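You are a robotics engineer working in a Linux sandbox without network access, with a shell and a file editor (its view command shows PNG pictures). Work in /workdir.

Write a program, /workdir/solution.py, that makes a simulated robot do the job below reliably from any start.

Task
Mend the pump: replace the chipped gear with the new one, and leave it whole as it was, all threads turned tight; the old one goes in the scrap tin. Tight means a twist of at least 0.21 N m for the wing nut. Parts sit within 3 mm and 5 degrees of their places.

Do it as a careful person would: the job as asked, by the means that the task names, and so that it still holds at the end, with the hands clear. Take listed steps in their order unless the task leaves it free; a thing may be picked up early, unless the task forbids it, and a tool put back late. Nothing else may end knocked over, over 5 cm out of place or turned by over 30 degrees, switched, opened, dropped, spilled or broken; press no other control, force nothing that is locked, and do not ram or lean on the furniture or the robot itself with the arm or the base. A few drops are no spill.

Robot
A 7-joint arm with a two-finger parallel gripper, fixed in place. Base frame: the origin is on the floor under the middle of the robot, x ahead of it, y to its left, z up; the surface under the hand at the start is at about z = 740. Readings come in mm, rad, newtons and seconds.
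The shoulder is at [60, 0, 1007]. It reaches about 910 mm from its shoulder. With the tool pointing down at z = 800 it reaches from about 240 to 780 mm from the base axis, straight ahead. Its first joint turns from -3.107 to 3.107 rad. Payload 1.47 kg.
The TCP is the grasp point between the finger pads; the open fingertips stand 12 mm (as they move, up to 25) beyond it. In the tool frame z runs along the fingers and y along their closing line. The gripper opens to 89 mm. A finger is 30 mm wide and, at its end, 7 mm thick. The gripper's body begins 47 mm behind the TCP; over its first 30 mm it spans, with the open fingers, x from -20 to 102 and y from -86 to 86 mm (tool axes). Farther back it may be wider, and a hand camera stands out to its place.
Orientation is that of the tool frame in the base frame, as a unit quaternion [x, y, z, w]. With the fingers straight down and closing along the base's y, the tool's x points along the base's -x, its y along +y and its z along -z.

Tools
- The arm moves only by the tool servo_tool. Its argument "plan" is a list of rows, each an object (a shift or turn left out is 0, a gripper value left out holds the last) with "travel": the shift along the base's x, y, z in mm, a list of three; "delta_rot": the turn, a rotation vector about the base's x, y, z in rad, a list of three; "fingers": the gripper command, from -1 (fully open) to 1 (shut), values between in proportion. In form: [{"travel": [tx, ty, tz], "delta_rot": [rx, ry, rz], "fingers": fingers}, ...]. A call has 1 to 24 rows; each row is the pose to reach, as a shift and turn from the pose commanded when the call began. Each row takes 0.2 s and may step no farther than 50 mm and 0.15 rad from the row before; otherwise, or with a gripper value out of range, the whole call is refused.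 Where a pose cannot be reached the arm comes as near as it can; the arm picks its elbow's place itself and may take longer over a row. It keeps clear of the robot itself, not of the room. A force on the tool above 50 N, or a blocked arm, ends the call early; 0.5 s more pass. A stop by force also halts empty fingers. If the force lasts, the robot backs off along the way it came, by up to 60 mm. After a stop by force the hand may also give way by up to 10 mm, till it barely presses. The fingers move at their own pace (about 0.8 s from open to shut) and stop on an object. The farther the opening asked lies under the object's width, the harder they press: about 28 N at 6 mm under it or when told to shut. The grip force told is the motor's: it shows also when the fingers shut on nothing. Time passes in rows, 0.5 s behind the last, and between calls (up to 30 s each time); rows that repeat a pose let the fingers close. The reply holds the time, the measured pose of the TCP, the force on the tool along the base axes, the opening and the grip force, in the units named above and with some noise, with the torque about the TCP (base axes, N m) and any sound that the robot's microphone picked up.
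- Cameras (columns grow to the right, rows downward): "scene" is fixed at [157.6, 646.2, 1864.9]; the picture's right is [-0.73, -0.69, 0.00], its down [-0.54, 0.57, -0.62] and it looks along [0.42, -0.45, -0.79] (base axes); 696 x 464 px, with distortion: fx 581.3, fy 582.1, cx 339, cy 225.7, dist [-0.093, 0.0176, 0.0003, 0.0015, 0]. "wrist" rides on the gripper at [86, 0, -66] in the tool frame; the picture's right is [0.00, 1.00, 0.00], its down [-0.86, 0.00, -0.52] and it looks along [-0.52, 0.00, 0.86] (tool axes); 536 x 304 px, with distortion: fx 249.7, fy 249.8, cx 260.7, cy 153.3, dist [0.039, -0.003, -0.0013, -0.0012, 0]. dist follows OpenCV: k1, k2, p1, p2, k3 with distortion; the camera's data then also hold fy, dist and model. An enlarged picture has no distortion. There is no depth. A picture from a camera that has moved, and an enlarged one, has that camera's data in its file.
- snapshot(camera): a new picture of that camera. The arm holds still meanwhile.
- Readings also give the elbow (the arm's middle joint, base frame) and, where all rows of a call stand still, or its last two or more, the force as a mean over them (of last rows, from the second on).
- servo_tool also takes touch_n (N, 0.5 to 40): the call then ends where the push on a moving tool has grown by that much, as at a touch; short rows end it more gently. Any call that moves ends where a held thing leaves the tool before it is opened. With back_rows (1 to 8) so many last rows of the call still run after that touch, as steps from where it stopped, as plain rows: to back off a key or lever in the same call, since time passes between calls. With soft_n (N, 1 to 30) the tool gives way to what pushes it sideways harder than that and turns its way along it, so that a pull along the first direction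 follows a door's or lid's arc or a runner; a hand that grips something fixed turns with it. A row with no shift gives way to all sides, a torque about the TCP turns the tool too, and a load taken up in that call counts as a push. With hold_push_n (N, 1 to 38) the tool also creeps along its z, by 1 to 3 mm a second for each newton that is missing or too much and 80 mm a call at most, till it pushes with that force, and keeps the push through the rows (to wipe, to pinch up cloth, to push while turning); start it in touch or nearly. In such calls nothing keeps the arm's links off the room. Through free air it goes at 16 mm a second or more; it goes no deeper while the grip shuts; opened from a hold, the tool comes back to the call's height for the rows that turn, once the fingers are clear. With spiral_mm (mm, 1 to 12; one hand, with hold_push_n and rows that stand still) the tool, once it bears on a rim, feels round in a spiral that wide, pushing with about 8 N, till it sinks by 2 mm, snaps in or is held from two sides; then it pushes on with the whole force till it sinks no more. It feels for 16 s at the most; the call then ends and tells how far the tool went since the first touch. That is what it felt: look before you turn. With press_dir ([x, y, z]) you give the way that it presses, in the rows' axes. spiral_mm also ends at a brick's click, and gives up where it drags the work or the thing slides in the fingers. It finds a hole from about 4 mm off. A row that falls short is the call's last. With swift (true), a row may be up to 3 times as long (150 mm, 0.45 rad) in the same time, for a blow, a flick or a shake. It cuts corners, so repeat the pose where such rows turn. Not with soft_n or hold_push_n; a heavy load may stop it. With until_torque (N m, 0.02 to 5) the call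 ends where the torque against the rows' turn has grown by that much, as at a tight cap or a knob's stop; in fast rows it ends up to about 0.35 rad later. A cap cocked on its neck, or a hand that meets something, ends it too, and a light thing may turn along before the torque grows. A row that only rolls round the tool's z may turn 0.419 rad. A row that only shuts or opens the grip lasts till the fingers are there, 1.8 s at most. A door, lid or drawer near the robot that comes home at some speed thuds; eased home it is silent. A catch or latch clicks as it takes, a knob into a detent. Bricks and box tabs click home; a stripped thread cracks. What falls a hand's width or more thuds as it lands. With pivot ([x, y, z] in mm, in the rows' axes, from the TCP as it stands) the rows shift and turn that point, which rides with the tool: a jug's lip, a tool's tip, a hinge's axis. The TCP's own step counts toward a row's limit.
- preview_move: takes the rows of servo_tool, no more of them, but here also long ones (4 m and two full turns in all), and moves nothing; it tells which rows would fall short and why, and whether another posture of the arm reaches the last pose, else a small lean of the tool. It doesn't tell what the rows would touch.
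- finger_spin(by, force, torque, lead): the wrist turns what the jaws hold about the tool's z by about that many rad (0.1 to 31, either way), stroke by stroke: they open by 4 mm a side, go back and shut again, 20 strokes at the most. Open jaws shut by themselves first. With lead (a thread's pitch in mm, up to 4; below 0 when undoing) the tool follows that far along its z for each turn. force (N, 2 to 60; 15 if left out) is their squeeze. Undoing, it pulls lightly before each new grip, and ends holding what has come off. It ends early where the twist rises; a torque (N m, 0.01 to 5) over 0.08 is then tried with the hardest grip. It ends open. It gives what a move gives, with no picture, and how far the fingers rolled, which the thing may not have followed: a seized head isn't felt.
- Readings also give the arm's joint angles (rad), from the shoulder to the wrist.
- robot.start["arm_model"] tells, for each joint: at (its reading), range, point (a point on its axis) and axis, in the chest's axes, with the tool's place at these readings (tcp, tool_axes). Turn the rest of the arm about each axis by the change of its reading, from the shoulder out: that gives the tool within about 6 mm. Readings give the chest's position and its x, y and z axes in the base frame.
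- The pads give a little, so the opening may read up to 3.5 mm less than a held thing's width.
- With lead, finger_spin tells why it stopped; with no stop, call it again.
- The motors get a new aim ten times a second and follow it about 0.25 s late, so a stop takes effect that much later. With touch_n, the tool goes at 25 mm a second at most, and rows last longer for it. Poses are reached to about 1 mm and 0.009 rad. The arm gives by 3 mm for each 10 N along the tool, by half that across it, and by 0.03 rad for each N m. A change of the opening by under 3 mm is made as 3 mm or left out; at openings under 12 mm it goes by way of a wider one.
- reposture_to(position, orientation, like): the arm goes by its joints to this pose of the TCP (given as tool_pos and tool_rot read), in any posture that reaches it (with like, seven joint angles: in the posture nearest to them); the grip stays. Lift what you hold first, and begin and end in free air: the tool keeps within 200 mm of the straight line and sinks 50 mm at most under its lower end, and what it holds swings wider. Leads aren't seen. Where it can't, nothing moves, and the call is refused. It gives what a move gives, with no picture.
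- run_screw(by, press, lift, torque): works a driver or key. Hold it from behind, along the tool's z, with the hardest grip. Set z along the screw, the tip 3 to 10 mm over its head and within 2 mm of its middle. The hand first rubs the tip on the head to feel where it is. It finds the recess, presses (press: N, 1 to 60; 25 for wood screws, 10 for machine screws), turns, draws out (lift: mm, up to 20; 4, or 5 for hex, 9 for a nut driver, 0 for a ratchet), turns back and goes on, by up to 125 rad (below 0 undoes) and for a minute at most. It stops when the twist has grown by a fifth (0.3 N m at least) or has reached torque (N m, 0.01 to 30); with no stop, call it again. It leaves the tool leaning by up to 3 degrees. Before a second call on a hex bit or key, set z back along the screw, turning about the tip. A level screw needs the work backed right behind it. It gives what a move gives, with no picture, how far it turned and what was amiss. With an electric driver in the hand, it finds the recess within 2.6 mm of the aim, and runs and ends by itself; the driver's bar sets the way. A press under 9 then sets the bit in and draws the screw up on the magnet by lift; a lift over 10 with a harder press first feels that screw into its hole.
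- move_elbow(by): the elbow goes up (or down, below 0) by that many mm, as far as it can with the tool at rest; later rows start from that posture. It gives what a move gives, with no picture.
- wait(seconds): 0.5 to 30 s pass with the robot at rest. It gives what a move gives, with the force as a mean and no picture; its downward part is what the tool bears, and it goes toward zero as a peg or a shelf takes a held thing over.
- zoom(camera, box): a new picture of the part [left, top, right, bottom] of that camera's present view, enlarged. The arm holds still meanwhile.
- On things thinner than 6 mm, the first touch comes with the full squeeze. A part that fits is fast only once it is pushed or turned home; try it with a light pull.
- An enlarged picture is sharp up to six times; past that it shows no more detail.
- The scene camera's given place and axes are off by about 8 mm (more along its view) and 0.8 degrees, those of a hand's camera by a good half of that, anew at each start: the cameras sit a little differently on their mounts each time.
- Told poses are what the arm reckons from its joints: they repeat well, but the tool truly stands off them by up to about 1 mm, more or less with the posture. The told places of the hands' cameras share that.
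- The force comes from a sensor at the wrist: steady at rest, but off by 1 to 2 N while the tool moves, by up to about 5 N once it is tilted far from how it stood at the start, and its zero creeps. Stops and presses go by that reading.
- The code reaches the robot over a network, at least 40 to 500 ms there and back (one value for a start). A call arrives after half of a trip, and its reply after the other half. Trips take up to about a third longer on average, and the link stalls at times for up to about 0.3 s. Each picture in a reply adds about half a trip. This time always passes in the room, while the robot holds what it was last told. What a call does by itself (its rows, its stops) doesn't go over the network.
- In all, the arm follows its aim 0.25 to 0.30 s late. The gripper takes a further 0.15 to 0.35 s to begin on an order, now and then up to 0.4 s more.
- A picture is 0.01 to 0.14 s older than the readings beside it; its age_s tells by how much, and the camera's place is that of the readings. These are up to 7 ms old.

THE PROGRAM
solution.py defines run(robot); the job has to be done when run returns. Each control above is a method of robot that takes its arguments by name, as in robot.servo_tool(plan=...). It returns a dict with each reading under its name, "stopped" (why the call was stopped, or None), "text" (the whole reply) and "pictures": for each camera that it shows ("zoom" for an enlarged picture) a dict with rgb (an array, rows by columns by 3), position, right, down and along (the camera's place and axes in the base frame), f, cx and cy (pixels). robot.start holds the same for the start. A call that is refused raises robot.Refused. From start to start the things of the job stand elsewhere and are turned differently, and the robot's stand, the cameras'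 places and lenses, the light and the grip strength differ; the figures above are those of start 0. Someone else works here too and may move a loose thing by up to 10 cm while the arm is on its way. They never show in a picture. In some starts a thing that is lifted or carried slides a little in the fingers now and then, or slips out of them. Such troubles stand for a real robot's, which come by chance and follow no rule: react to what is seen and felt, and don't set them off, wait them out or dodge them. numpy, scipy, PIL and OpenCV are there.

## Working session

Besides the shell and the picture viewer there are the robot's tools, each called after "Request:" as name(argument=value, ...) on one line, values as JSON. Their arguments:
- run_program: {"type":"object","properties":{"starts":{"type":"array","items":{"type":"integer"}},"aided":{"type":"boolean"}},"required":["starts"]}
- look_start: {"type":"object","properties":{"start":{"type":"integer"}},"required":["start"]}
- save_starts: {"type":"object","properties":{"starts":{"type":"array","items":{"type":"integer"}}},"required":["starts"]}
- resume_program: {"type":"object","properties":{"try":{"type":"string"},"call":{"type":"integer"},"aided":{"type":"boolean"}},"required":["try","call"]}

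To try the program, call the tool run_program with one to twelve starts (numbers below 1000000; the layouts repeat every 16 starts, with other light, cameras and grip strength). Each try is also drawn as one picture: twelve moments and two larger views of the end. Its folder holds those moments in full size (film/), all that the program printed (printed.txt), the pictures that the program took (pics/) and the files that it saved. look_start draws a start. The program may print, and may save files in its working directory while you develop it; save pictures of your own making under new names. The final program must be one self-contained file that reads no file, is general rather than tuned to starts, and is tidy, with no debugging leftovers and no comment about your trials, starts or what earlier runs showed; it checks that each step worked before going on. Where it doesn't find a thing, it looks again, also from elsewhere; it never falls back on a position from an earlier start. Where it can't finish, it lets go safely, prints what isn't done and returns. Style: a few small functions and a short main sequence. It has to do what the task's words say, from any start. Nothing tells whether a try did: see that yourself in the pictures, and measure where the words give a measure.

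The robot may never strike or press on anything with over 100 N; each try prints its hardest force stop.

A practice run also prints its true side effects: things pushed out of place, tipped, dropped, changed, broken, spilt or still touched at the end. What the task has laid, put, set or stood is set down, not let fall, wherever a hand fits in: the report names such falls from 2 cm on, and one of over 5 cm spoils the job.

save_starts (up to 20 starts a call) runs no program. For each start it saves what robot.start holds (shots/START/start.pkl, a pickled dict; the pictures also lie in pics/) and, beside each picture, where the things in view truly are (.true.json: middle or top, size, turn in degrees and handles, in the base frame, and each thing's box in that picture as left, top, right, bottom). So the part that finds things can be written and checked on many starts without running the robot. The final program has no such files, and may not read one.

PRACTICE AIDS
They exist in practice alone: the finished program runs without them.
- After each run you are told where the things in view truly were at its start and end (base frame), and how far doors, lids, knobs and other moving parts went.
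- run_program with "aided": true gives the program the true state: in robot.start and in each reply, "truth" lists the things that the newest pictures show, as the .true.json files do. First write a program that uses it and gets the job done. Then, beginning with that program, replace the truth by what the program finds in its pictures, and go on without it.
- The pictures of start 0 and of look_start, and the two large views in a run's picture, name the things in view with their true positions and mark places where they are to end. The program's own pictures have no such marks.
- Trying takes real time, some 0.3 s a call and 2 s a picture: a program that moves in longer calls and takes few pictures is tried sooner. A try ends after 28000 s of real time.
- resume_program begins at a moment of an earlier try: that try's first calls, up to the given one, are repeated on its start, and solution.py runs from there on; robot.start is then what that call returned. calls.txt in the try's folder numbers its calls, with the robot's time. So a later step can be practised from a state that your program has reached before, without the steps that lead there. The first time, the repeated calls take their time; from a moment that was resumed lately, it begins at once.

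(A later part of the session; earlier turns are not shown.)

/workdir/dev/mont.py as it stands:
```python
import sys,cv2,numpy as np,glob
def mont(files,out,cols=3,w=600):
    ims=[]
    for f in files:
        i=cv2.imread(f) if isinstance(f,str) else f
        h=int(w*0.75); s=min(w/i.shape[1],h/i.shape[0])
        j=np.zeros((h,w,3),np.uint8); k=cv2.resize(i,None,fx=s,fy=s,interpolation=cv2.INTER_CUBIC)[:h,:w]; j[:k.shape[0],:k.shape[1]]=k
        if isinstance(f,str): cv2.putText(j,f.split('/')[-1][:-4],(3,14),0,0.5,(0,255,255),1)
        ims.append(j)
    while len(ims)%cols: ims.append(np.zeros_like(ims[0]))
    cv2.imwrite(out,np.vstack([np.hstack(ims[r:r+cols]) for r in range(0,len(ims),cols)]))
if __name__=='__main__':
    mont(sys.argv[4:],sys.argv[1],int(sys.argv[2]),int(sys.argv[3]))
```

```bash
cd /workdir; cat src/skills.py src/job.py
```

```text
from finding import *


# ---------------------------------------------------------------- choosing a pose for the hand

SPARE = 16                                      # how much wider than a part the fingers open


def hand_boxes(gap):
    """Low and high corners of boxes round one half of the hand, in the tool frame."""
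    y, tip = gap / 2, reach(gap)
    return np.array([[(-15, y, tip - 12), (15, y + 7, tip)], [(-15, y, tip - 40), (15, y + 14, tip - 12)],
                     [(-20, y, -47), (20, y + 40, tip - 40)], [(-20, -1, -77), (102, 86, -47)],
                     [(-50, -1, -300), (105, 86, -77)]])


def hand_corners(part):
    """All corners of the hand, open round the part and shut on it."""
    boxes = np.vstack([hand_boxes(part.width), hand_boxes(part.width + SPARE)])
    corners = np.array([corner for low, high in boxes for corner in product(*zip(low, high))])
    return np.vstack([corners, corners * [1, -1, 1]])


def easiest(bench, options, part, floor):
    """Of the (cost, tool pose) options the one that the arm reaches best without touching anything."""
    boxes, corners = hand_boxes(part.width + SPARE), hand_corners(part)
    points = np.vstack([carry(where, shape.points[::2]) for shape, where in bench.things(part)])
    ranked = []
    for cost, tool in options:
        goal = wound(state_of(tool, 0))
        lean, twist = np.hypot(*goal[4:]), goal[3] - bearing(goal) + PI
        if overreach(goal) < 0 and lean < 1.25 and abs(twist) < 2.85 - lean and carry(tool, corners)[:, 2].min() > floor:
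            cost += 3 * abs(wrap(goal[3] - bench.side(part))) + 100 * max(lean - 0.6, 0) * abs(np.cos(twist))
            ranked.append((cost, goal))
    best, choice = np.inf, None
    for cost, goal in sorted(ranked, key=lambda pair: pair[0]):
        if cost >= best:
            break
        local = carry(inverse(tool_pose(goal)), points)
        local[:, 1] = abs(local[:, 1])
        clear = np.maximum(boxes[:, 0] - local[:, None], local[:, None] - boxes[:, 1]).max(2).min(1)
        cost += 0.2 * (np.maximum(3 - clear, 0) ** 2).sum()
        if cost < best:
            best, choice = cost, goal
    if choice is None:
        raise Setback(f"the hand can't get there with the {part.name}")
    return choice


def grips_from_top(bench, part):
    tips = wing_grip(bench, part) - part.pose[2, 3] if on_stud(bench, part) else part.grip[1]
    for spin, pitch in product((0, PI) if part.period > 1 else np.arange(20) * PI / 10, (0, -0.25, 0.25, -0.5, 0.5)):
        yield 60 * abs(pitch), (part.pose @ pose(UP * (tips + 15 * abs(np.sin(pitch))), spin)
                                @ pose(turn=(0, pitch, 0)) @ pose(UP * reach(part.width)) @ FLIP)


def grips_from_side(part):
    """Across the axis of a tumbled part, leaning towards its top, so that the hand can then stand it up."""
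    axis, waist = part.pose[:3, 2], carry(part.pose, UP * part.waist[1])
    line = axis if axis[2] > -0.95 else part.pose[:3, 0]
    for spin, pitch, depth in product((0, PI), (-0.45, -0.25, 0, 0.25), range(3, 9)):
        tool = (pose(waist, np.arctan2(line[1], line[0]) + spin) @ pose(turn=(0, pitch, 0)) @ FLIP
                @ pose((6, 0, depth - reach(part.width))))
        yield 30 * (np.arctan2(axis @ tool[:3, 0], -axis @ tool[:3, 2]) % (2 * PI)) - 1.5 * depth, tool


def plan_grip(bench, part):
    """The hand's state for gripping the part where it is."""
    options = grips_from_side(part) if part.tumbled else grips_from_top(bench, part)
    return easiest(bench, options, part, part.shape.lowest(part.pose))


def plan_rest(bench, spots, righting):
    """The hand's state for setting the held part on one of the spots; with righting, as upright as it goes."""
    part, hold, options = bench.held, inverse(bench.in_hand), []
    square, corners = pose(yaw=np.arctan2(hold[0, 1], hold[1, 1])), carry(hold, hand_corners(part))
    for tilt, yaw in product(np.arange(-31, 32) / 10, np.arange(12) * PI / 6 + yaw_of(bench.pump.pose)):
        turned = pose(yaw=yaw) @ pose(turn=(0, tilt, 0)) @ square
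        lean, lowest = tilt_of(turned @ hold @ FLIP), part.shape.lowest(turned)
        drop = max(lowest + 0.5 - carry(turned, corners)[:, 2].min(), 0)
        if lean < 1.25 and drop < 12:
            turned[:3, 3] = np.r_[-part.shape.middle(turned)[:2], drop - lowest]
            cost = 80 * abs(tilt) * righting + 20 * lean + 3 * drop
            options += [(cost + 0.1 * apart(spot, spots[0]), pose(spot) @ turned @ hold) for spot in spots]
    return easiest(bench, options, part, spots[0][2])


# ---------------------------------------------------------------- taking and putting down

def grasp(bench, part):
    """Look at the part from above and again from close by, and shut the fingers on it."""
    far = bench.find(part)
    goal = plan_grip(bench, part)
    hold, width = inverse(part.pose) @ tool_pose(goal), part.width
    clear = max(part.shape.highest(part.pose) - backed(goal, -reach(width))[2] + 10, 24)
    bench.travel(drawn_in(backed(goal, clear + 45)), width + SPARE)
    bench.move(backed(goal, clear + 10))
    sure, where = bench.refine(part, part.pose, [far, bench.look(part.middle, part.shape.radius + 8)], part.felt)
    if sure < FAIR:
        raise Setback(f"the {part.name} has moved")
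    shift = part.shape.middle(where) - part.middle
    part.pose, goal = where, goal + np.r_[shift, 0, 0, 0] if part.tumbled else state_of(where @ hold, goal[3])
    bench.move(backed(goal, clear))
    if bench.move(goal, step=5, settle=1, touch_n=5) and np.linalg.norm((bench.hand.now - goal)[:3]) > 3:
        raise Setback(f"something is in the way at the {part.name}")
    bench.move(0)
    if abs(bench.hand.gap - width) > 2.5:
        raise Setback(f"the fingers missed the {part.name}")


def take(bench, part):
    """Grip the part, free it and lift it."""
    grasp(bench, part)
    if on_stud(bench, part):
        unscrew(bench, part)
    start, rise = bench.hand.aim, 8 + part.slide * bench.at_seat(part, part.pose)
    bench.in_hand = inverse(bench.hand.tool) @ part.pose
    bench.in_hand[1, 3] = 0
    bench.held, part.seated = part, False
    if bench.move(raised(start, rise), step=5, touch_n=30 if part is bench.cap else 12):
        bench.move(start, step=3, touch_n=20)
        let_go(bench)
        raise Setback(f"the {part.name} is stuck")
    bench.move(drawn_in(raised(bench.hand.aim, 25)))
    bench.inspect()


def held_straight(bench):
    return tilt_of(FLIP @ bench.in_hand) < 0.12


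def let_go(bench):
    part, bench.held = bench.held, None
    part.pose = bench.hand.tool @ bench.in_hand
    part.felt = held_straight(bench) and tilt_of(part.pose) < 0.08
    bench.move(bench.hand.gap + SPARE, bench.hand.aim, backed(bench.hand.aim, 36), step=18)


def set_down(bench, spots, righting):
    """Lower the held part on one of the spots till it touches, and let go."""
    goal = plan_rest(bench, spots, righting)
    bench.travel(drawn_in(raised(goal, 45)))
    bench.move(raised(goal, 18))
    if not bench.move(raised(goal, -22), step=3, touch_n=3):
        raise Setback("there is nothing to set it on")
    let_go(bench)


def park(bench):
    set_down(bench, [bench.free_spot(bench.held)], righting=True)


# ---------------------------------------------------------------- wing nuts

def on_stud(bench, part):
    return part in bench.nuts and any(bench.at_seat(nut, part.pose) for nut in bench.nuts)


def wing_grip(bench, nut):
    """The fingertips' height on the wings of a nut on its stud: they have to shut above the stud's end."""
    return max(nut.pose[2, 3] + nut.grip[1], bench.pump.pose[2, 3] + 65.3)


def is_fast(bench):
    """Whether what the fingers hold withstands a light pull."""
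    hand, before = bench.hand, bench.hand.now[2]
    bench.move(raised(hand.aim, 3), settle=1)
    risen = hand.now[2] - before
    bench.move(raised(hand.aim, -3))
    return risen < 1.5


def stroke(bench, nut, way, **options):
    """Turn the gripped nut by about half a turn, off (1) or on (-1), after a new grip if the wrist needs it."""
    hand = bench.hand
    end = bearing(hand.aim) - 3 + 1.6 * way
    if (end - hand.aim[3]) * way < 0.5:
        grip = state((*nut.pose[:2, 3], wing_grip(bench, nut) + reach(nut.width)), hand.aim[3])
        again = rolled(grip, -way * PI)
        bench.move(14, raised(grip, 9), raised(again, 9), again, again, 0)
        if abs(hand.gap - nut.width) > 1.5:
            raise Setback("the fingers missed the wings")
    start = hand.aim[3]
    stopped = bench.move(rolled(hand.aim, end - start), **options)
    turned = hand.aim[3] - start
    nut.pose = pose(nut.pose[:3, 3] + UP * turned / (2 * PI), yaw_of(nut.pose) + turned)      # 1 mm pitch
    return stopped


def unscrew(bench, nut):
    for _ in range(20):
        if nut.pose[2, 3] > (bench.pump.pose @ nut.seat)[2, 3] + 4 and not is_fast(bench):
            return
        stroke(bench, nut, 1)
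    raise Setback("the wing nut doesn't come off")


def tighten(bench):
    """Turn on in small steps till the twist is well over 0.21 N m. Returns whether it got there."""
    twists = [0.0]
    for _ in range(14):
        bench.move(rolled(bench.hand.aim, -0.05), settle=1)
        twists.append(bench.hand.reading["wrist_torque"][2])
        if min(twists[-2:]) > 0.3:
            return True
    return False


def screw_on(bench, nut):
    """Turn the held nut, which rests on its stud, down tight."""
    bench.held, nut.pose = None, bench.hand.tool @ bench.in_hand
    top, tight, caught = nut.pose[2, 3], (bench.pump.pose @ nut.seat)[2, 3], False
    for _ in range(24):
        if stroke(bench, nut, -1, until_torque=0.15, roll=0.4 if nut.pose[2, 3] > tight + 2 else 0.2) and tighten(bench):
            nut.seat = pose(nut.seat[:3, 3], bench.hand.now[3] - yaw_of(bench.pump.pose))
            bench.held, bench.in_hand = nut, inverse(bench.hand.tool) @ bench.pump.pose @ nut.seat
            return
        caught = caught or is_fast(bench)
        if not caught:
            nut.pose[2, 3] = top
    raise Setback("the wing nut doesn't get tight")


# ---------------------------------------------------------------- fitting

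def mesh(bench, view):
    """Turn the gears' seat so that their teeth fall between those of the drive gear."""
    starts = [bench.pump.pose @ pose((18, 0, 14.3), k * PI / 20) for k in range(4)]
    fits = [fit(DRIVE, where, [view], [0.3, 0.3, 0, 0, 0, 0.2], 2)[0] for where in starts]
    drive = max(fits, key=lambda where: score(DRIVE, where, [view]))
    bench.old.seat = bench.new.seat = pose(bench.new.seat[:3, 3], PI / 10 - yaw_of(inverse(bench.pump.pose) @ drive))


def locate_pump(bench):
    """Look at the pump, and so at the seats of all its parts."""
    pump, height = bench.pump, bench.pump.pose[2, 3]
    pump.shape = bench.assembly()
    view = bench.find(pump)
    if not pump.felt:
        pump.pose[2, 3], pump.felt = height, True
        view = bench.find(pump)
    if not bench.cover.seated:
        mesh(bench, view)
    bench.place_parts()


def push_in(bench, goal, short):
    """Lower the held part towards the goal, feeling for the way if it stops more than short mm above it."""
    hand, part = bench.hand, bench.held
    sway = 4 / part.shape.radius

    def arrives():
        if not bench.move(np.r_[hand.aim[:2], goal[2] - 8, hand.aim[3:]], step=4, touch_n=4):
            raise Setback(f"the {part.name} missed its seat")
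        return hand.now[2] - goal[2] < short

    if arrives() or arrives():
        return
    for _ in range(2):
        bench.move(settle=2, hold_push_n=8, spiral_mm=3)
        if arrives():
            return
        bench.move(rolled(hand.aim, sway), rolled(hand.aim, -sway), hand.aim, roll=sway / 4, hold_push_n=4)
        if arrives():
            return
    bench.move(raised(hand.aim, part.slide + 8), step=6)
    raise Setback(f"the {part.name} doesn't go in")


def insert(bench, part):
    """Bring the held part over its seat and slide it down."""
    seat, above = bench.pump.pose @ part.seat, 115 - part.seat[2, 3]
    spins = np.arange(0, 2 * PI - 0.01, part.period if part in (bench.new, bench.cover) else PI / 10)
    goal = easiest(bench, [(0, seat @ pose(yaw=spin) @ inverse(bench.in_hand)) for spin in spins], part, seat[2, 3] - 9)
    target = tool_pose(goal) @ bench.in_hand
    bench.travel(raised(goal, above))
    bench.inspect()
    goal = state_of(target @ inverse(bench.in_hand), goal[3])
    bench.move(raised(goal, above - 5))
    push_in(bench, goal, 8 if part in (bench.cap, *bench.nuts) else 3.5)


def snap_on(bench):
    for force in (10, 15, 20):
        bench.move(raised(bench.hand.aim, -14), step=2, touch_n=force)
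    if not is_fast(bench):
        raise Setback("the cap doesn't hold")
    bench.move(raised(bench.hand.aim, -8), step=2, touch_n=12)
from skills import *


# ---------------------------------------------------------------- the job

HOME = (430, 130, 1050)                         # free air, where the arm sorts out its posture
AHEAD = np.array([600.0, 150.0, 750.0])         # where the search for the pump begins


def calibrate(bench):
    """Find the pump, and from four views and a touch on its cap both its place and the camera's true one."""
    pump, hand, views = bench.pump, bench.hand, []
    pump.near = AHEAD
    bench.find(pump)
    for k, side in enumerate((35, -35, -35, 35)):
        yaw = bearing(pump.middle) - 0.3 - k * PI / 2
        bench.view_from(carry(pose(pump.middle, yaw), (0, side, 0)), yaw, pump.height, 10)
        views.append(bench.look(pump.middle, 75))
    loose = [6, 6, 6, 0.02, 0.02, 0.02]
    where, correction = fit(pump.shape, pump.pose, views, [5, 5, 3, 0, 0, 0.05] + loose, 6)
    top = state(carry(where, (18, 0, 107 + reach(0))), hand.aim[3])
    bench.travel(raised(top, 14), 0)
    if not bench.move(raised(top, -12), step=2, touch_n=2):
        raise Setback("the pump isn't where it was seen")
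    where[2, 3] += hand.now[2] - top[2]
    bench.move(raised(top, 30))
    where, correction = fit(pump.shape, where, views, [5, 5, 0, 0, 0, 0.05] + loose, 6)
    for view in views:
        view.camera = view.camera @ correction
    if min(score(pump.shape, where, [view]) for view in views) < FAIR:
        raise Setback("the views of the pump disagree")
    bench.correction, pump.pose, pump.felt = bench.correction @ correction, where, True
    bench.place_parts()


def survey(bench):
    """Chart the bench before the pump, and find the tin and the new gear."""
    foot = bench.below(bench.pump.middle)
    before, bench.charts = foot - np.r_[150 * unit((foot - SHOULDER)[:2]), 0], []
    for side in (130, -130):
        bench.view_from(before + [0, side, 0], bearing(before) - 0.3, 300, 70)
        bench.charts.append(bench.look().overhead(before, 340, 2.0))
    for thing in (bench.tin, bench.new):
        thing.near = bench.below(carry(bench.pump.pose, (-170, 0, 0)))
        bench.find(thing)


def take_off(bench, part):
    locate_pump(bench)
    take(bench, part)
    park(bench)


def scrap(bench, gear):
    """Stand the gear in the tin and see that it is there."""
    tin = bench.tin

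    def is_in_tin():
        bench.find(gear)
        return (np.abs(carry(inverse(tin.pose), gear.middle)) < (55, 40, 35)).all()

    bench.find(tin)
    locate_pump(bench)
    if bench.setbacks > 3 and is_in_tin():
        return
    take(bench, gear)
    bench.find(tin)
    set_down(bench, [carry(tin.pose, (x, y, 4)) for x in (0, -30, 30) for y in (0, -16, 16)], righting=False)
    if not is_in_tin():
        raise Setback("the chipped gear isn't in the tin")


def take_straight(bench, part):
    """Take the part, and stand it up and take it anew till it is held from its top."""
    for _ in range(4):
        take(bench, part)
        if held_straight(bench):
            return
        park(bench)
    raise Setback(f"the {part.name} doesn't stand up")


def put_on(bench, part):
    """Fit the part to the pump, make it fast, and see that it sits right."""
    locate_pump(bench)
    take_straight(bench, part)
    insert(bench, part)
    if part is bench.cap:
        snap_on(bench)
    if part in bench.nuts:
        screw_on(bench, part)
    let_go(bench)
    part.seated = True
    locate_pump(bench)
    part.seated = bool(bench.see(part)) and bench.at_seat(part, part.pose, within=2.5)
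    if not part.seated:
        raise Setback(f"the {part.name} doesn't sit right")


def free_hand(bench):
    """After a setback: put down what is held, or else open the fingers and draw them back."""
    if bench.held:
        park(bench)
    else:
        bench.move(min(bench.hand.gap + SPARE, 89), bench.hand.aim, drawn_in(backed(bench.hand.aim, 40)))


def persist(bench, step, *arguments):
    """Do a step, again after each setback. Returns whether it worked."""
    hand = bench.hand
    for bench.setbacks in range(8):
        try:
            if bench.setbacks:
                free_hand(bench)
            if abs(hand.reading["joint angles"][2]) > 0.6:
                bench.travel(eased(state(HOME, hand.aim[3])))
                hand.unfold(hand.aim)
            step(bench, *arguments)
            return True
        except (Setback, hand.robot.Refused) as setback:
            print(f"Setback: {setback}.")
    return False


def run(robot):
    bench = Bench(robot)
    bench.hand.unfold(state(HOME, 0))
    outer = [bench.cap, bench.pulley, *bench.nuts, bench.cover]
    steps = ([("find the pump", calibrate), ("find the tin and the new gear", survey)]
             + [(f"take off the {part.name}", take_off, part) for part in outer]
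             + [("put the chipped gear in the tin", scrap, bench.old)]
             + [(f"fit the {part.name}", put_on, part) for part in [bench.new, *outer[::-1]]])
    while steps and persist(bench, *steps[0][1:]):
        steps.pop(0)
    persist(bench, free_hand)
    bench.hand.move(drawn_in(raised(bench.hand.aim, 80)))
    print("Not done: " + ", ".join(step[0] for step in steps) + "." if steps else "The pump is mended.")
```

```bash
cd /workdir; ls; ls dev; cat dev/mk.sh dev/dbg.py dev/drop.py dev/rp.py dev/ed.py dev/sum.sh dev/lg.sh; ls runs 2>/dev/null | tail
```

```text
dev
pics
runs
shots
solution.py
src
start0
aid.py
aided.py
aided_lib.py
all_scene.png
all_wrist.png
base.py
build.py
cal12.pkl
cal12.py
cal14.pkl
cal14.py
data.py
dbg.py
dims.py
drop.py
ed.py
ik.py
lg.sh
m1.png
m2.png
mk.sh
mont.py
p1.py
p2.py
rp.py
show.sh
src_v1
stats.py
sum.sh
t1.py
t10.py
t11.py
t2.py
t3.py
t4.py
t5.py
t6.py
t7.py
t8.py
t9.py
#!/bin/sh
cd /workdir; python dev/build.py solution.py src/geom.py src/parts.py src/vision.py src/hand.py src/finding.py src/skills.py src/job.py "$@"
python -m pyflakes solution.py 2>/dev/null; wc -l solution.py
import pickle, time, traceback, builtins
LOG = open('log.txt', 'w', buffering=1)
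def log(*a): builtins.print(*a, file=LOG)
def print(*a): builtins.print(*a); log('!!', *a)
def brief(r):
    s = '; '.join(l for l in r['text'].split('\n') if not l.startswith(('chest', 'elbow', 'joint angles', 'tool_rot', 'joints allow', 'mean force')))
    for a, b in (('ft_force', 'F'), ('wrist_torque', 'T'), ('finger_gap', 'gap'), ('finger_force', 'gf'), ('tool_pos', 'p'), ('clock: ', ''), ('the force on the tool changed by as much as was asked', 'touch'), ("the commanded pose now lies on the row's line, as far along as the tool got", 'online')): s = s.replace(a, b)
    return s
_call = Hand.call
COUNT = [0, 0]; TRUTH = []; DBG = {}
def call(self, control, **k):
    r = _call(self, control, **k); COUNT[0] += 1
    if r.get('truth'): TRUTH[:] = r['truth']
    if control not in ('zoom', 'snapshot'):
        n = self.now
        log('#%d' % COUNT[0], control.replace('servo_tool', ''), {a: b for a, b in k.items() if a not in ('plan', 'position', 'orientation', 'like')} or '', brief(r), 'yaw %.0f lean %.0f' % (np.degrees(n[3]), np.degrees(np.hypot(*n[4:]))), 'j', ' '.join('%.1f' % q for q in self.reading['joint angles']))
    else:
        COUNT[1] += 1; pic = r['pictures']['zoom']; b = DBG.get('bench')
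        log('#%d' % COUNT[0], 'zoom d%03d' % COUNT[1])
        pickle.dump(dict(pic=pic, truth=r.get('truth'), last={k: v for k, v in self.reading.items() if k != 'pictures'}, correction=b.correction, state=snap(b)), open('d%03d.pkl' % COUNT[1], 'wb'))
    return r
Hand.call = call
KEYS = ['cap', 'pulley', 'nut0', 'nut1', 'cover', 'old', 'new', 'pump', 'tin']
def snap(b):
    ts = b.parts + [b.pump, b.tin]
    return dict(pose={k: t.pose for k, t in zip(KEYS, ts)}, felt={k: t.felt for k, t in zip(KEYS, ts)}, seated={k: t.seated for k, t in zip(KEYS, b.parts)}, held=KEYS[ts.index(b.held)] if b.held else None, in_hand=b.in_hand)
NAMES = {'shaft cap': 'yellow shaft cap', 'pulley': 'belt pulley', 'cover': 'pump cover', 'pump': 'pump body'}
def versus(thing, where):
    m = thing.shape.middle(where) if thing.name != 'pump' else carry(where, (0, 0, 32))
    s = '%s at %s yaw %.1f tilt %.1f' % (thing.name, m.round(1), np.degrees(yaw_of(where)), np.degrees(tilt_of(where)))
    ts = sorted([t for t in TRUTH if t['name'] == NAMES.get(thing.name, thing.name)], key=lambda t: np.linalg.norm(m - t['centre']))
    return s + (' | err %s yaw %s tilt %s' % ((m - ts[0]['centre']).round(1), ts[0]['yaw'], ts[0]['tilt']) if ts else '')
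def wrap_method(name, after):
    f = getattr(Bench, name)
    def g(self, *a, **k):
        DBG['bench'] = self; t = time.process_time(); r = f(self, *a, **k); after(self, r, time.process_time() - t, *a); return r
    setattr(Bench, name, g)
wrap_method('__init__', lambda *a: None)
def _ref(b, r, t, thing, where, views, felt=False):
    if DBG.get('rec') is None: log('    REFINE%d%s %.2f' % (len(views), 'f' * bool(felt), r[0]), versus(thing, r[1]))
    else: DBG['rec'].append((round(float(r[0]), 2), int(np.degrees(tilt_of(r[1])))))
wrap_method('refine', _ref)
_recognise = Bench.recognise
def recognise(b, thing, view, centre, half, *a):
    DBG['rec'] = []; t = time.process_time(); r = _recognise(b, thing, view, centre, half, *a); rec = sorted(DBG.pop('rec'), reverse=True)[:4]
    log('    RECOG %.2f' % r[0], thing.name, centre.round(), rec, '%.1fs' % (time.process_time() - t), versus(thing, r[1]) if r[0] > FAIR else ''); return r
Bench.recognise = recognise
wrap_method('inspect', lambda b, r, t: log('    INHAND', b.in_hand[:3, 3].round(1), 'pitch %.1f' % np.degrees(np.arctan2(b.in_hand[0, 2], -b.in_hand[2, 2])), versus(b.held, b.hand.tool @ b.in_hand)))
wrap_method('free_spot', lambda b, r, t, p: log('    SPOT', r.round(), '%.1fs' % t))
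wrap_method('place_parts', lambda b, r, t: log('    PUMP', versus(b.pump, b.pump.pose), b.correction[:3, 3].round(1), 'gear %.1f' % np.degrees(yaw_of(b.new.seat))))
_persist = persist
def persist(bench, step, *a):
    log('=====', step.__name__, *[x.name for x in a]); return _persist(bench, step, *a)
_run = run
def run(robot):
    try: _run(robot)
    except Exception: log(traceback.format_exc()); raise
def toss(bench, part, rng):
    spot = bench.free_spot(part)
    yaw = bearing(spot) - PI + rng.choice([-1, 1]) * PI / 2
    pitch, height = rng.choice([1.2, -1.2]), rng.uniform(115, 150)
    goal = state_of(pose(spot + UP * height, yaw) @ pose(turn=(0, pitch, 0)) @ FLIP, yaw)
    bench.travel(goal); log('TOSS', part.name, pitch, height)
    part.near, part.pose, bench.held = bench.below(goal), None, None
    bench.move(bench.hand.gap + 20, goal, goal)
def first(bench, part, rng):
    if part.seated: locate_pump(bench)
    take(bench, part); toss(bench, part, rng)
def again(bench, part, rng):
    take_straight(bench, part); toss(bench, part, rng)
def last(bench, part):
    take_straight(bench, part); park(bench)
def _run(robot):
    bench = Bench(robot); rng = np.random.default_rng(int(robot.start['pictures']['wrist']['rgb'].sum()))
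    bench.hand.unfold(state(HOME, 0))
    persist(bench, calibrate); persist(bench, survey)
    for part in (bench.cap, bench.pulley, bench.new, bench.nuts[0]):
        for step in (first, again, again) if part in bench.nuts else (first, again):
            log('=====', step.__name__, part.name)
            if not _persist(bench, step, part, rng): print('FAILED', part.name); break
        else:
            if not persist(bench, last, part): print('FAILED', part.name)
        if bench.held: bench.held = None; bench.move(89)
"""replay helpers for runs of the real program"""
from data import *
import vision as V, finding as F, time
from finding import *
KEYS = ['cap', 'pulley', 'nut0', 'nut1', 'cover', 'old', 'new', 'pump', 'tin']
class R: start=pickle.load(open('/workdir/shots/0/start.pkl','rb'))
B=Bench(R); TH=dict(zip(KEYS,B.parts+[B.pump,B.tin]))
def get(run,n): return load('%s/d%03d.pkl'%(run,n))[0]
def restore(d):
    s=d['state']
    for k,t in TH.items():
        t.pose=s['pose'][k]; t.felt=s.get('felt',{}).get(k,False)
        if k in s['seated']: t.seated=s['seated'][k]
    B.held=TH.get(s['held']); B.in_hand=s['in_hand']; B.hand.reading=d['last']; B.correction=d['correction']
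    return mkview(V,d,d['correction'])
def show(run,ns,keys,out='m1.png',cols=3,scale=1.2):
    ims=[]
    for n in ns:
        d=get(run,n); v=restore(d)
        im=draw(v,[(TH[k].shape,TH[k].pose) for k in keys if TH[k].pose is not None],scale); cv2.putText(im,'%s %d'%(run,n),(5,15),0,.5,(255,255,255)); ims.append(im)
    grid(ims,out,cols)
if __name__=='__main__':
    show(sys.argv[1],[int(x) for x in sys.argv[2].split(',')],sys.argv[3].split(',') if len(sys.argv)>3 else [])
def sub(f,a,b):
    f='/workdir/'+f; s=open(f).read(); assert s.count(a)==1,(f,a,s.count(a)); open(f,'w').write(s.replace(a,b))
#!/bin/sh
for d in /workdir/runs/$1_start*; do echo "## $(basename $d): $(grep -c '^#' $d/log.txt) calls, $(grep '^#' $d/log.txt | grep -o ' [0-9.]*; p:' | tail -1) $(grep -h 'Traceback' $d/log.txt)"; awk '/^=====/{s=$0} /^!!/{print NR, substr(s,7), $0} /heard/{match($0,/heard: [a-z, ]*/); h=h" ["substr(s,7)": "substr($0,RSTART+7,RLENGTH-11)"]"} END{print h}' $d/log.txt; done
#!/bin/sh
# lg.sh run from to
sed -n "$2,$3p" /workdir/runs/$1/log.txt | sed 's/; F: \[\([^]]*\)\]; T: [^;]*;/ F[\1]/; s/ j [-0-9. ]*$//; s/; gf: [0-9.]*//; s/the commanded pose is now the measured one//' | cut -c1-${4:-200}
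016_start2
016_start6
017_start1
017_start11
017_start13
017_start6
018_start60
018_start61
018_start62
018_start71
```

```bash
cd /workdir; cat dev/data.py; dev/sum.sh 018; ls runs/018_start60 | head -20; cat runs/018_start60/printed.txt | head -40
```

```text
import pickle,glob,numpy as np,cv2,sys
sys.path.insert(0,'/workdir/dev')
from mont import mont
def load(pat): return [dict(pickle.load(open(f,'rb')),file=f) for f in sorted(glob.glob('/workdir/runs/'+pat))]
def bgr(d): return d['pic']['rgb'][...,::-1].copy()
def grid(ims,out,cols,scale=1):
    ims=[cv2.resize(i,None,fx=scale,fy=scale,interpolation=cv2.INTER_CUBIC if scale>1 else cv2.INTER_AREA) for i in ims]
    h=max(i.shape[0] for i in ims); w=max(i.shape[1] for i in ims)
    ims=[np.pad(i,((0,h-i.shape[0]),(0,w-i.shape[1]),(0,0))) for i in ims]
    while len(ims)%cols: ims.append(np.zeros_like(ims[0]))
    cv2.imwrite(out,np.vstack([np.hstack(ims[r:r+cols]) for r in range(0,len(ims),cols)]))
sys.path.insert(0,'/workdir/src')
from scipy.spatial.transform import Rotation
def toolpose(last):
    T=np.eye(4); T[:3,:3]=Rotation.from_quat(last['tool_rot']).as_matrix(); T[:3,3]=last['tool_pos']; return T
def undist(pic):
    if pic.get('dist') is None: return pic
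    K=np.array([[pic['f'],0,pic['cx']],[0,pic['fy'],pic['cy']],[0,0,1]]); K2=K.copy(); K2[1,1]=pic['f']
    return dict(pic,rgb=cv2.undistort(pic['rgb'],K,np.array(pic['dist']),None,K2),dist=None)
def mkview(V,d,mount=None):
    p=undist(d['pic']); v=V.View(V.tones_of(p['rgb']),V.camera_pose(p)@(np.eye(4) if mount is None else mount),p['f'],(p['cx'],p['cy']),V.fingers(toolpose(d['last']),d['last']['finger_gap'])); v.picture=p; v.tool=toolpose(d['last']); return v
def draw(view,items,scale=2,blockers=()):
    im=cv2.resize(view.picture['rgb'][...,::-1],None,fx=scale,fy=scale,interpolation=cv2.INTER_CUBIC)
    for shape,where in items:
        _,px,_=view.edges(shape,where,4000)
        for u,v in (px+.5)*scale-.5: cv2.circle(im,(int(round(u*4)),int(round(v*4))),3,(0,255,0),-1,cv2.LINE_AA,2)
    return im
def tr(d,name): return [t for t in d['truth'] if t['name']==name]
def rectify(view,where,z,half,ppm=8):
    x,y=np.meshgrid(np.arange(-half[0]*ppm,half[0]*ppm)/ppm,np.arange(-half[1]*ppm,half[1]*ppm)/ppm)
    P=np.stack([x,y,np.full_like(x,z)],-1)@where[:3,:3].T+where[:3,3]
    im=cv2.remap(view.picture['rgb'][...,::-1].copy(),view.project(P).astype(np.float32),None,cv2.INTER_CUBIC)
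    g=im.copy()
    for k in range(-half[0]//5*5,half[0],5): cv2.line(g,(int((k+half[0])*ppm),0),(int((k+half[0])*ppm),9999),(255,255,0) if k%10==0 else (255,0,0),1); cv2.putText(im,str(k),(int((k+half[0])*ppm),12),0,.35,(255,255,255)) if k%10==0 else 0
    for k in range(-half[1]//5*5,half[1],5): cv2.line(g,(0,int((k+half[1])*ppm)),(9999,int((k+half[1])*ppm)),(255,255,0) if k%10==0 else (255,0,0),1); cv2.putText(im,str(k),(0,int((k+half[1])*ppm)),0,.35,(255,255,255)) if k%10==0 else 0
    return cv2.addWeighted(im,.75,g,.25,0)
## 018_start60: 1539 calls,  2601.4; p: 
35 calibrate !! Setback: the views of the pump disagree.
55 calibrate !! Setback: the views of the pump disagree.
190 again shaft cap !! Setback: the shaft cap has moved.
287 again shaft cap !! Setback: the shaft cap doesn't stand up.
438 last shaft cap !! Setback: the shaft cap doesn't stand up.
732 last pulley !! Setback: the pulley isn't to be seen.
878 again new gear !! Setback: the new gear has moved.
891 again new gear !! Setback: something is in the way at the new gear.
1083 last new gear !! Setback: the new gear isn't to be seen.
1252 last new gear !! Setback: the new gear isn't to be seen.
1422 last new gear !! Setback: the new gear isn't to be seen.
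1592 last new gear !! Setback: the new gear isn't to be seen.
1765 last new gear !! Setback: the new gear isn't to be seen.
1963 last new gear !! Setback: the new gear isn't to be seen.
2136 last new gear !! Setback: the new gear isn't to be seen.
2308 last new gear !! Setback: the new gear isn't to be seen.
2309 last new gear !! FAILED new gear
2425 again wing nut !! Setback: the fingers missed the wing nut.
2438 again wing nut !! Setback: the fingers missed the wing nut.
2451 again wing nut !! Setback: the fingers missed the wing nut.
2465 again wing nut !! Setback: the fingers missed the wing nut.
2479 again wing nut !! Setback: the fingers missed the wing nut.
2492 again wing nut !! Setback: the fingers missed the wing nut.
2505 again wing nut !! Setback: the fingers missed the wing nut.
2519 again wing nut !! Setback: the fingers missed the wing nut.
2520 again wing nut !! FAILED wing nut
 [first shaft cap: pop ] [first shaft cap: thud ] [again shaft cap: thud ] [first pulley: thud ] [again pulley: thud ] [first new gear: thud ] [last new gear: thud, thud ] [first wing nut: thud ]
## 018_start61: 486 calls,  870.7; p: 
110 again shaft cap !! Setback: the shaft cap has moved.
439 again new gear !! Setback: the new gear has moved.
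451 again new gear !! Setback: the new gear has moved.
461 again new gear !! Setback: the new gear has moved.
 [first shaft cap: pop ] [first shaft cap: thud ] [again shaft cap: thud ] [again pulley: thud ] [first new gear: thud ] [again new gear: thud ] [first wing nut: thud ] [again wing nut: thud ] [again wing nut: thud ]
## 018_start62: 639 calls,  1271.4; p: 
105 again shaft cap !! Setback: the shaft cap has moved.
172 again shaft cap !! Setback: the shaft cap slipped out of the fingers.
195 again shaft cap !! Setback: the shaft cap slipped out of the fingers.
414 last pulley !! Setback: the pulley slipped out of the fingers.
438 last pulley !! Setback: the pulley slipped out of the fingers.
628 last new gear !! Setback: the new gear has moved.
638 last new gear !! Setback: the new gear has moved.
648 last new gear !! Setback: the new gear has moved.
660 last new gear !! Setback: something is in the way at the new gear.
816 again wing nut !! Setback: the fingers missed the wing nut.
829 again wing nut !! Setback: the fingers missed the wing nut.
844 again wing nut !! Setback: the fingers missed the wing nut.
856 again wing nut !! Setback: the fingers missed the wing nut.
867 again wing nut !! Setback: the wing nut has moved.
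880 again wing nut !! Setback: the fingers missed the wing nut.
895 again wing nut !! Setback: the fingers missed the wing nut.
907 again wing nut !! Setback: the fingers missed the wing nut.
908 again wing nut !! FAILED wing nut
 [first shaft cap: pop ] [first shaft cap: thud ] [again shaft cap: ] [again shaft cap: ] [again shaft cap: thud ] [first pulley: thud ] [again pulley: thud ] [last pulley: ] [first new gear: thud ] [again new gear: thud ] [first wing nut: thud ]
## 018_start71: 528 calls,  989.5; p: 
362 last pulley !! Setback: something is in the way at the pulley.
512 last new gear !! Setback: the new gear has moved.
522 last new gear !! Setback: the new gear has moved.
532 last new gear !! Setback: the new gear has moved.
544 last new gear !! Setback: something is in the way at the new gear.
680 again wing nut !! Setback: the fingers missed the wing nut.
693 again wing nut !! Setback: the fingers missed the wing nut.
706 again wing nut !! Setback: the fingers missed the wing nut.
720 again wing nut !! Setback: the fingers missed the wing nut.
734 again wing nut !! Setback: the fingers missed the wing nut.
747 again wing nut !! Setback: the fingers missed the wing nut.
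760 again wing nut !! Setback: the fingers missed the wing nut.
774 again wing nut !! Setback: the fingers missed the wing nut.
775 again wing nut !! FAILED wing nut
 [first shaft cap: pop ] [first shaft cap: thud ] [again shaft cap: thud ] [first pulley: thud ] [again pulley: thud ] [first new gear: thud ] [again new gear: thud ] [first wing nut: thud ]
calls.txt
d001.pkl
d002.pkl
d003.pkl
d004.pkl
d005.pkl
d006.pkl
d007.pkl
d008.pkl
d009.pkl
d010.pkl
d011.pkl
d012.pkl
d013.pkl
d014.pkl
d015.pkl
d016.pkl
d017.pkl
d018.pkl
d019.pkl
Setback: the views of the pump disagree.
Setback: the views of the pump disagree.
Setback: the shaft cap has moved.
Setback: the shaft cap doesn't stand up.
Setback: the shaft cap doesn't stand up.
Setback: the pulley isn't to be seen.
Setback: the new gear has moved.
Setback: something is in the way at the new gear.
Setback: the new gear isn't to be seen.
Setback: the new gear isn't to be seen.
Setback: the new gear isn't to be seen.
Setback: the new gear isn't to be seen.
Setback: the new gear isn't to be seen.
Setback: the new gear isn't to be seen.
Setback: the new gear isn't to be seen.
Setback: the new gear isn't to be seen.
FAILED new gear
Setback: the fingers missed the wing nut.
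Setback: the fingers missed the wing nut.
Setback: the fingers missed the wing nut.
Setback: the fingers missed the wing nut.
Setback: the fingers missed the wing nut.
Setback: the fingers missed the wing nut.
Setback: the fingers missed the wing nut.
Setback: the fingers missed the wing nut.
FAILED wing nut
```

```bash
cd /workdir; dev/lg.sh 018_start71 470 580 170 | grep -v '^#[0-9]*  *[0-9.]*; p' ; echo; dev/lg.sh 018_start61 400 490 170 | grep -v '^#[0-9]*  *[0-9.]*; p'
```

```text
    RECOG 0.06 new gear [448. 370. 747.] [(0.08, 92), (0.07, 135), (0.06, 88), (0.06, 28)] 1.0s 
#321 zoom d127
    RECOG 0.10 new gear [537. 235. 747.] [(0.1, 89), (0.09, 91), (0.06, 138), (0.06, 133)] 0.6s 
#322 zoom d128
    RECOG 0.05 new gear [522. 507. 747.] [(0.05, 27), (0.04, 142), (0.03, 134), (0.03, 132)] 1.1s 
#323 zoom d129
    RECOG 0.32 new gear [685. 270. 761.] [(0.32, 39), (0.14, 92), (0.13, 134), (0.11, 135)] 1.0s new gear at [703.9 289.7 779.1] yaw 97.5 tilt 39.8 | err [189.9 -38.3  18
#324 zoom d130
    RECOG 0.13 new gear [685. 260. 803.] [(0.16, 137), (0.13, 32), (0.09, 25), (0.08, 91)] 1.0s 
#325 zoom d131
    RECOG 0.17 new gear [685. 248. 841.] [(0.17, 136), (0.17, 133), (0.1, 138), (0.09, 28)] 1.1s 
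#326 zoom d132
    RECOG 0.06 new gear [480. 153. 747.] [(0.09, 135), (0.08, 134), (0.07, 135), (0.07, 133)] 1.0s 
#327 zoom d133
    RECOG 0.04 new gear [535. 592. 747.] [(0.07, 143), (0.06, 134), (0.06, 88), (0.04, 133)] 1.1s 
#328 zoom d134
    RECOG 0.04 new gear [444. 588. 747.] [(0.05, 88), (0.04, 129), (0.04, 28), (0.04, 24)] 1.1s 
#329 zoom d135
    RECOG 0.11 new gear [685. 212. 765.] [(0.12, 90), (0.11, 32), (0.09, 96), (0.08, 27)] 1.0s 
#330 zoom d136
    RECOG 0.08 new gear [685. 200. 803.] [(0.08, 134), (0.08, 91), (0.08, 33), (0.07, 35)] 1.0s 
#331 zoom d137
    RECOG 0.04 new gear [685. 190. 761.] [(0.13, 30), (0.11, 93), (0.1, 21), (0.08, 25)] 0.9s 
#332 zoom d138
    RECOG 0.05 new gear [352. 588. 747.] [(0.05, 28), (0.05, 0), (0.04, 88), (0.03, 27)] 1.0s 
#333 zoom d139
    RECOG 0.13 new gear [790.   6. 755.] [(0.13, 28), (0.12, 139), (0.09, 133), (0.08, 93)] 1.0s 
#334 zoom d140
    RECOG 0.09 new gear [790. -44. 755.] [(0.09, 27), (0.04, 26), (0.03, 90), (0.02, 90)] 0.9s 
#337 zoom d141
    REFINE1 0.05 new gear at [515.1 327.8 761.4] yaw -152.2 tilt 29.0 | err [ 11.1 -16.2   0.4] yaw -179.0 tilt 28
    RECOG 0.46 new gear [514. 325. 742.] [(0.46, 27), (0.23, 141), (0.21, 141), (0.16, 26)] 0.7s new gear at [503.8 343.6 761.6] yaw -146.1 tilt 27.5 | err [-0.2 -0.4  0.
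#339 zoom d142
    REFINE1 0.46 new gear at [503.3 345.1 760.8] yaw -146.2 tilt 27.4 | err [ 0.3  0.1 -0.2] yaw -179.0 tilt 28
    RECOG 0.46 new gear [504. 344. 740.] [(0.46, 27), (0.21, 140), (0.2, 25), (0.19, 139)] 0.7s new gear at [503.3 345.1 760.8] yaw -146.2 tilt 27.4 | err [ 0.3  0.1 -0.2
#342 zoom d143
    REFINE2 0.09 new gear at [502.8 346.9 754.8] yaw -146.4 tilt 28.7 | err [ 1.8 -1.1 -6.2] yaw -179.0 tilt 28
!! Setback: the new gear has moved.
#345 zoom d144
    REFINE1 0.08 new gear at [500.8 345.5 760.8] yaw -146.8 tilt 29.1 | err [ 2.8 -6.5 -0.2] yaw -179.0 tilt 28
    RECOG 0.45 new gear [503. 345. 739.] [(0.45, 27), (0.14, 137), (0.13, 28), (0.08, 135)] 0.6s new gear at [498.1 352.  762.2] yaw -146.4 tilt 27.3 | err [0.1 0.  1.2] 
#348 zoom d145
    REFINE2 0.20 new gear at [498.3 357.3 753.5] yaw -147.4 tilt 27.8 | err [ 2.3  1.3 -7.5] yaw -179.0 tilt 28
!! Setback: the new gear has moved.
#351 zoom d146
    REFINE1 0.10 new gear at [495.6 356.8 754.6] yaw -146.5 tilt 29.0 | err [ 2.6 -3.2 -6.4] yaw -179.0 tilt 28
    RECOG 0.44 new gear [498. 352. 741.] [(0.44, 27), (0.17, 7), (0.14, 26), (0.12, 27)] 0.7s new gear at [493.4 360.1 760.6] yaw -146.5 tilt 27.3 | err [ 0.4  0.1 -0.4] 
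#354 zoom d147
    REFINE2 0.13 new gear at [492.  362.1 755.1] yaw -146.4 tilt 27.9 | err [ 2.  -1.9 -5.9] yaw -179.0 tilt 28
!! Setback: the new gear has moved.
#357 zoom d148
    REFINE1 0.08 new gear at [494.5 362.  760.2] yaw -146.1 tilt 25.3 | err [ 8.5 -8.  -0.8] yaw -179.0 tilt 28
    RECOG 0.59 new gear [493. 360. 739.] [(0.59, 27), (0.44, 21), (0.3, 23), (0.19, 6)] 0.6s new gear at [486.5 370.1 760.7] yaw -146.3 tilt 27.4 | err [ 0.5  0.1 -0.3] y
#360 zoom d149
    REFINE2 0.29 new gear at [485.6 369.1 757.5] yaw -146.1 tilt 27.8 | err [ 1.6 -3.9 -3.5] yaw -179.0 tilt 28
#362  {'touch_n': 5} 664.0; p: [475.8, 383.4, 790.3] F[0.2, -0.6, 0.9] gap: 26.0; stopped in row 6: touch; online yaw -92 lean 28
!! Setback: something is in the way at the new gear.
#365 reposture_to  671.8; p: [430.5, 129.5, 1049.6] F[-0.1, -0.2, -0.1] gap: 42.1 yaw -92 lean 0
#368 zoom d150
    REFINE1 0.23 new gear at [484.5 372.9 757.7] yaw -146.6 tilt 36.6 | err [ 1.5 -2.1 -3.3] yaw -179.0 tilt 27
    RECOG 0.44 new gear [486. 369. 736.] [(0.44, 26), (0.15, 5), (0.14, 31), (0.11, 134)] 0.7s new gear at [483.6 374.4 760.8] yaw -146.0 tilt 26.5 | err [ 0.6 -0.6 -0.2]
#371 zoom d151
    REFINE2 0.45 new gear at [483.7 374.8 761. ] yaw -146.0 tilt 26.7 | err [ 0.7 -0.2  0. ] yaw -179.0 tilt 27
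#373  {'touch_n': 5} 687.6; p: [475.7, 387.3, 791.2] F[0.5, -0.3, 0.0] gap: 25.5 yaw -272 lean 27
#375  {'touch_n': 12} 690.2; p: [475.3, 387.1, 798.8] F[-0.1, -0.4, -1.5] gap: 9.9 yaw -272 lean 26
#377 zoom d152
    INHAND [-0.1  0.2 55.7] pitch 0.0 new gear at [483.8 374.8 794. ] yaw -146.3 tilt 26.4 | err [-0.2  0.8  0. ] yaw -179.0 tilt 26
    SPOT [504. 359. 747.] 0.0s
#380  {'touch_n': 3} 699.2; p: [504.6, 358.6, 795.7] F[-0.2, -0.2, 0.4] gap: 9.9; stopped in row 12: touch; online yaw -270 lean 0
===== first wing nut
#384 zoom d153
    REFINE1f 0.51 pump at [685.  230.1 783.4] yaw 89.9 tilt 0.0 | err [-0.   0.1 -0.6] yaw -90.0 tilt 0
    PUMP pump at [685.  230.1 783.4] yaw 89.9 tilt 0.0 | err [-0.   0.1 -0.6] yaw -90.0 tilt 0 [ 1.2 -0.9  9.5] gear 0.0
#386 zoom d154
    REFINE1f 0.66 wing nut at [685.2 282.3 812.4] yaw 90.1 tilt 0.0 | err [ 0.2  0.3 -0.6] yaw -90.0 tilt 0
#389 zoom d155

#273 zoom d108
    RECOG 0.04 new gear [401. 492. 748.] [(0.06, 129), (0.05, 26), (0.04, 89), (0.04, 27)] 1.0s 
#274 zoom d109
    RECOG 0.12 new gear [839. -95. 755.] [(0.12, 91), (0.1, 134), (0.09, 87), (0.08, 91)] 1.0s 
#275 zoom d110
    RECOG 0.05 new gear [ 839. -145.  755.] [(0.08, 89), (0.07, 132), (0.06, 133), (0.06, 130)] 0.9s 
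#278 zoom d111
    REFINE1 0.55 new gear at [515.1 331.2 757.5] yaw -124.0 tilt 135.3 | err [ 0.1 -0.8 -0.5] yaw -9.0 tilt 135
#282 zoom d112
    REFINE2 0.53 new gear at [515.4 331.2 758. ] yaw -123.5 tilt 134.7 | err [ 0.4 -0.8 -0. ] yaw -9.0 tilt 135
#284  {'touch_n': 5} 481.0; p: [507.2, 337.0, 772.8] F[0.3, 0.0, -0.4] gap: 56.3 yaw -34 lean 26
#286  {'touch_n': 12} 484.0; p: [507.6, 336.1, 780.1] F[0.2, -0.1, -2.1] gap: 41.6 yaw -34 lean 25
#288 zoom d113
    INHAND [-24.1  -0.3  11.1] pitch 109.0 new gear at [516.  330.8 790.9] yaw -123.6 tilt 134.8 | err [ 1.  -1.2 -0.1] yaw -9.0 tilt 135
    SPOT [568. 261. 748.] 0.0s
#292  {'touch_n': 3} 499.4; p: [559.5, 275.0, 771.8] F[0.7, 0.2, -0.6] gap: 41.6; stopped in row 12: touch; online yaw -240 lean 69
#295 zoom d114
    REFINE1 0.04 new gear at [566.7 260.  761.9] yaw 29.5 tilt 39.6 | err [ 24.7 -26.    0.9] yaw -85.0 tilt 28
    RECOG 0.49 new gear [568. 261. 739.] [(0.49, 27), (0.13, 139), (0.11, 27), (0.08, 91)] 0.7s new gear at [542.7 284.  762. ] yaw -118.1 tilt 27.4 | err [ 0.7 -2.   1. 
#297 zoom d115
    REFINE1 0.52 new gear at [540.9 285.5 761.8] yaw -118.0 tilt 27.4 | err [-0.1 -0.5  0.8] yaw -85.0 tilt 28
#300 zoom d116
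    REFINE2 0.23 new gear at [539.9 290.3 754.8] yaw -118.2 tilt 28.0 | err [ 1.9  2.3 -6.2] yaw -85.0 tilt 28
!! Setback: the new gear has moved.
#303 reposture_to  520.1; p: [429.5, 130.0, 1050.0] F[0.1, 0.6, 0.0] gap: 41.6 yaw -262 lean 0
#305 zoom d117
    REFINE1 0.08 new gear at [539.4 283.5 762.4] yaw -119.4 tilt 25.5 | err [ 8.4 -8.5  1.4] yaw -85.0 tilt 28
    RECOG 0.52 new gear [541. 286. 740.] [(0.52, 26), (0.52, 26), (0.11, 88), (0.08, 89)] 0.5s new gear at [530.9 290.8 761.5] yaw -117.7 tilt 26.9 | err [-0.1 -1.2  0.5]
#308 zoom d118
    REFINE2 0.08 new gear at [531.  291.5 762.5] yaw -118.3 tilt 27.2 | err [ 4.  -2.5  1.5] yaw -85.0 tilt 27
!! Setback: the new gear has moved.
#311 zoom d119
    REFINE1 0.11 new gear at [528.4 292.  754.2] yaw -117.7 tilt 30.2 | err [ 6.4 -4.  -6.8] yaw -85.0 tilt 28
    RECOG 0.54 new gear [531. 291. 740.] [(0.54, 28), (0.52, 27), (0.19, 4), (0.1, 90)] 0.8s new gear at [522.1 295.9 759.5] yaw -117.7 tilt 28.1 | err [ 0.1 -0.1 -1.5] y
#314 zoom d120
    REFINE2 0.10 new gear at [521.  296.6 756.4] yaw -118.1 tilt 28.3 | err [ 3.  -1.4 -4.6] yaw -85.0 tilt 28
!! Setback: the new gear has moved.
#317 zoom d121
    REFINE1 0.07 new gear at [523.5 298.8 761.9] yaw -118.0 tilt 26.7 | err [10.5 -2.2  0.9] yaw -85.0 tilt 27
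    RECOG 0.65 new gear [522. 296. 738.] [(0.65, 27), (0.64, 27), (0.25, 136), (0.2, 23)] 0.6s new gear at [512.6 301.3 760.3] yaw -154.0 tilt 27.3 | err [-0.4  0.3 -0.7]
#320 zoom d122
    REFINE2 0.49 new gear at [510.7 300.1 758.1] yaw -153.1 tilt 27.7 | err [ 1.7 -2.9 -2.9] yaw -85.0 tilt 28
#322  {'touch_n': 5} 558.5; p: [496.5, 307.3, 789.9] F[-1.2, -0.2, 3.2] gap: 25.6 yaw -81 lean 28
#324  {'touch_n': 12} 561.0; p: [496.5, 307.1, 795.4] F[0.4, 0.2, -1.9] gap: 10.1 yaw -81 lean 27
#326 zoom d123
    INHAND [ 2.5 -0.9 54.2] pitch 0.0 new gear at [509.2 302.6 791.4] yaw -152.4 tilt 27.8 | err [ 0.2 -1.4 -0.6] yaw -84.0 tilt 27
    SPOT [518. 251. 748.] 0.0s
TOSS new gear 1.2 122.77187970258046
===== last new gear
#332 zoom d124
#333 zoom d125
    RECOG 0.02 new gear [536. 248. 748.] [(0.04, 136), (0.03, 135), (0.03, 89), (0.02, 136)] 1.0s 
#334 zoom d126
    RECOG 0.04 new gear [494. 269. 748.] [(0.04, 26), (0.03, 139), (0.03, 133), (0.03, 27)] 0.9s 
```

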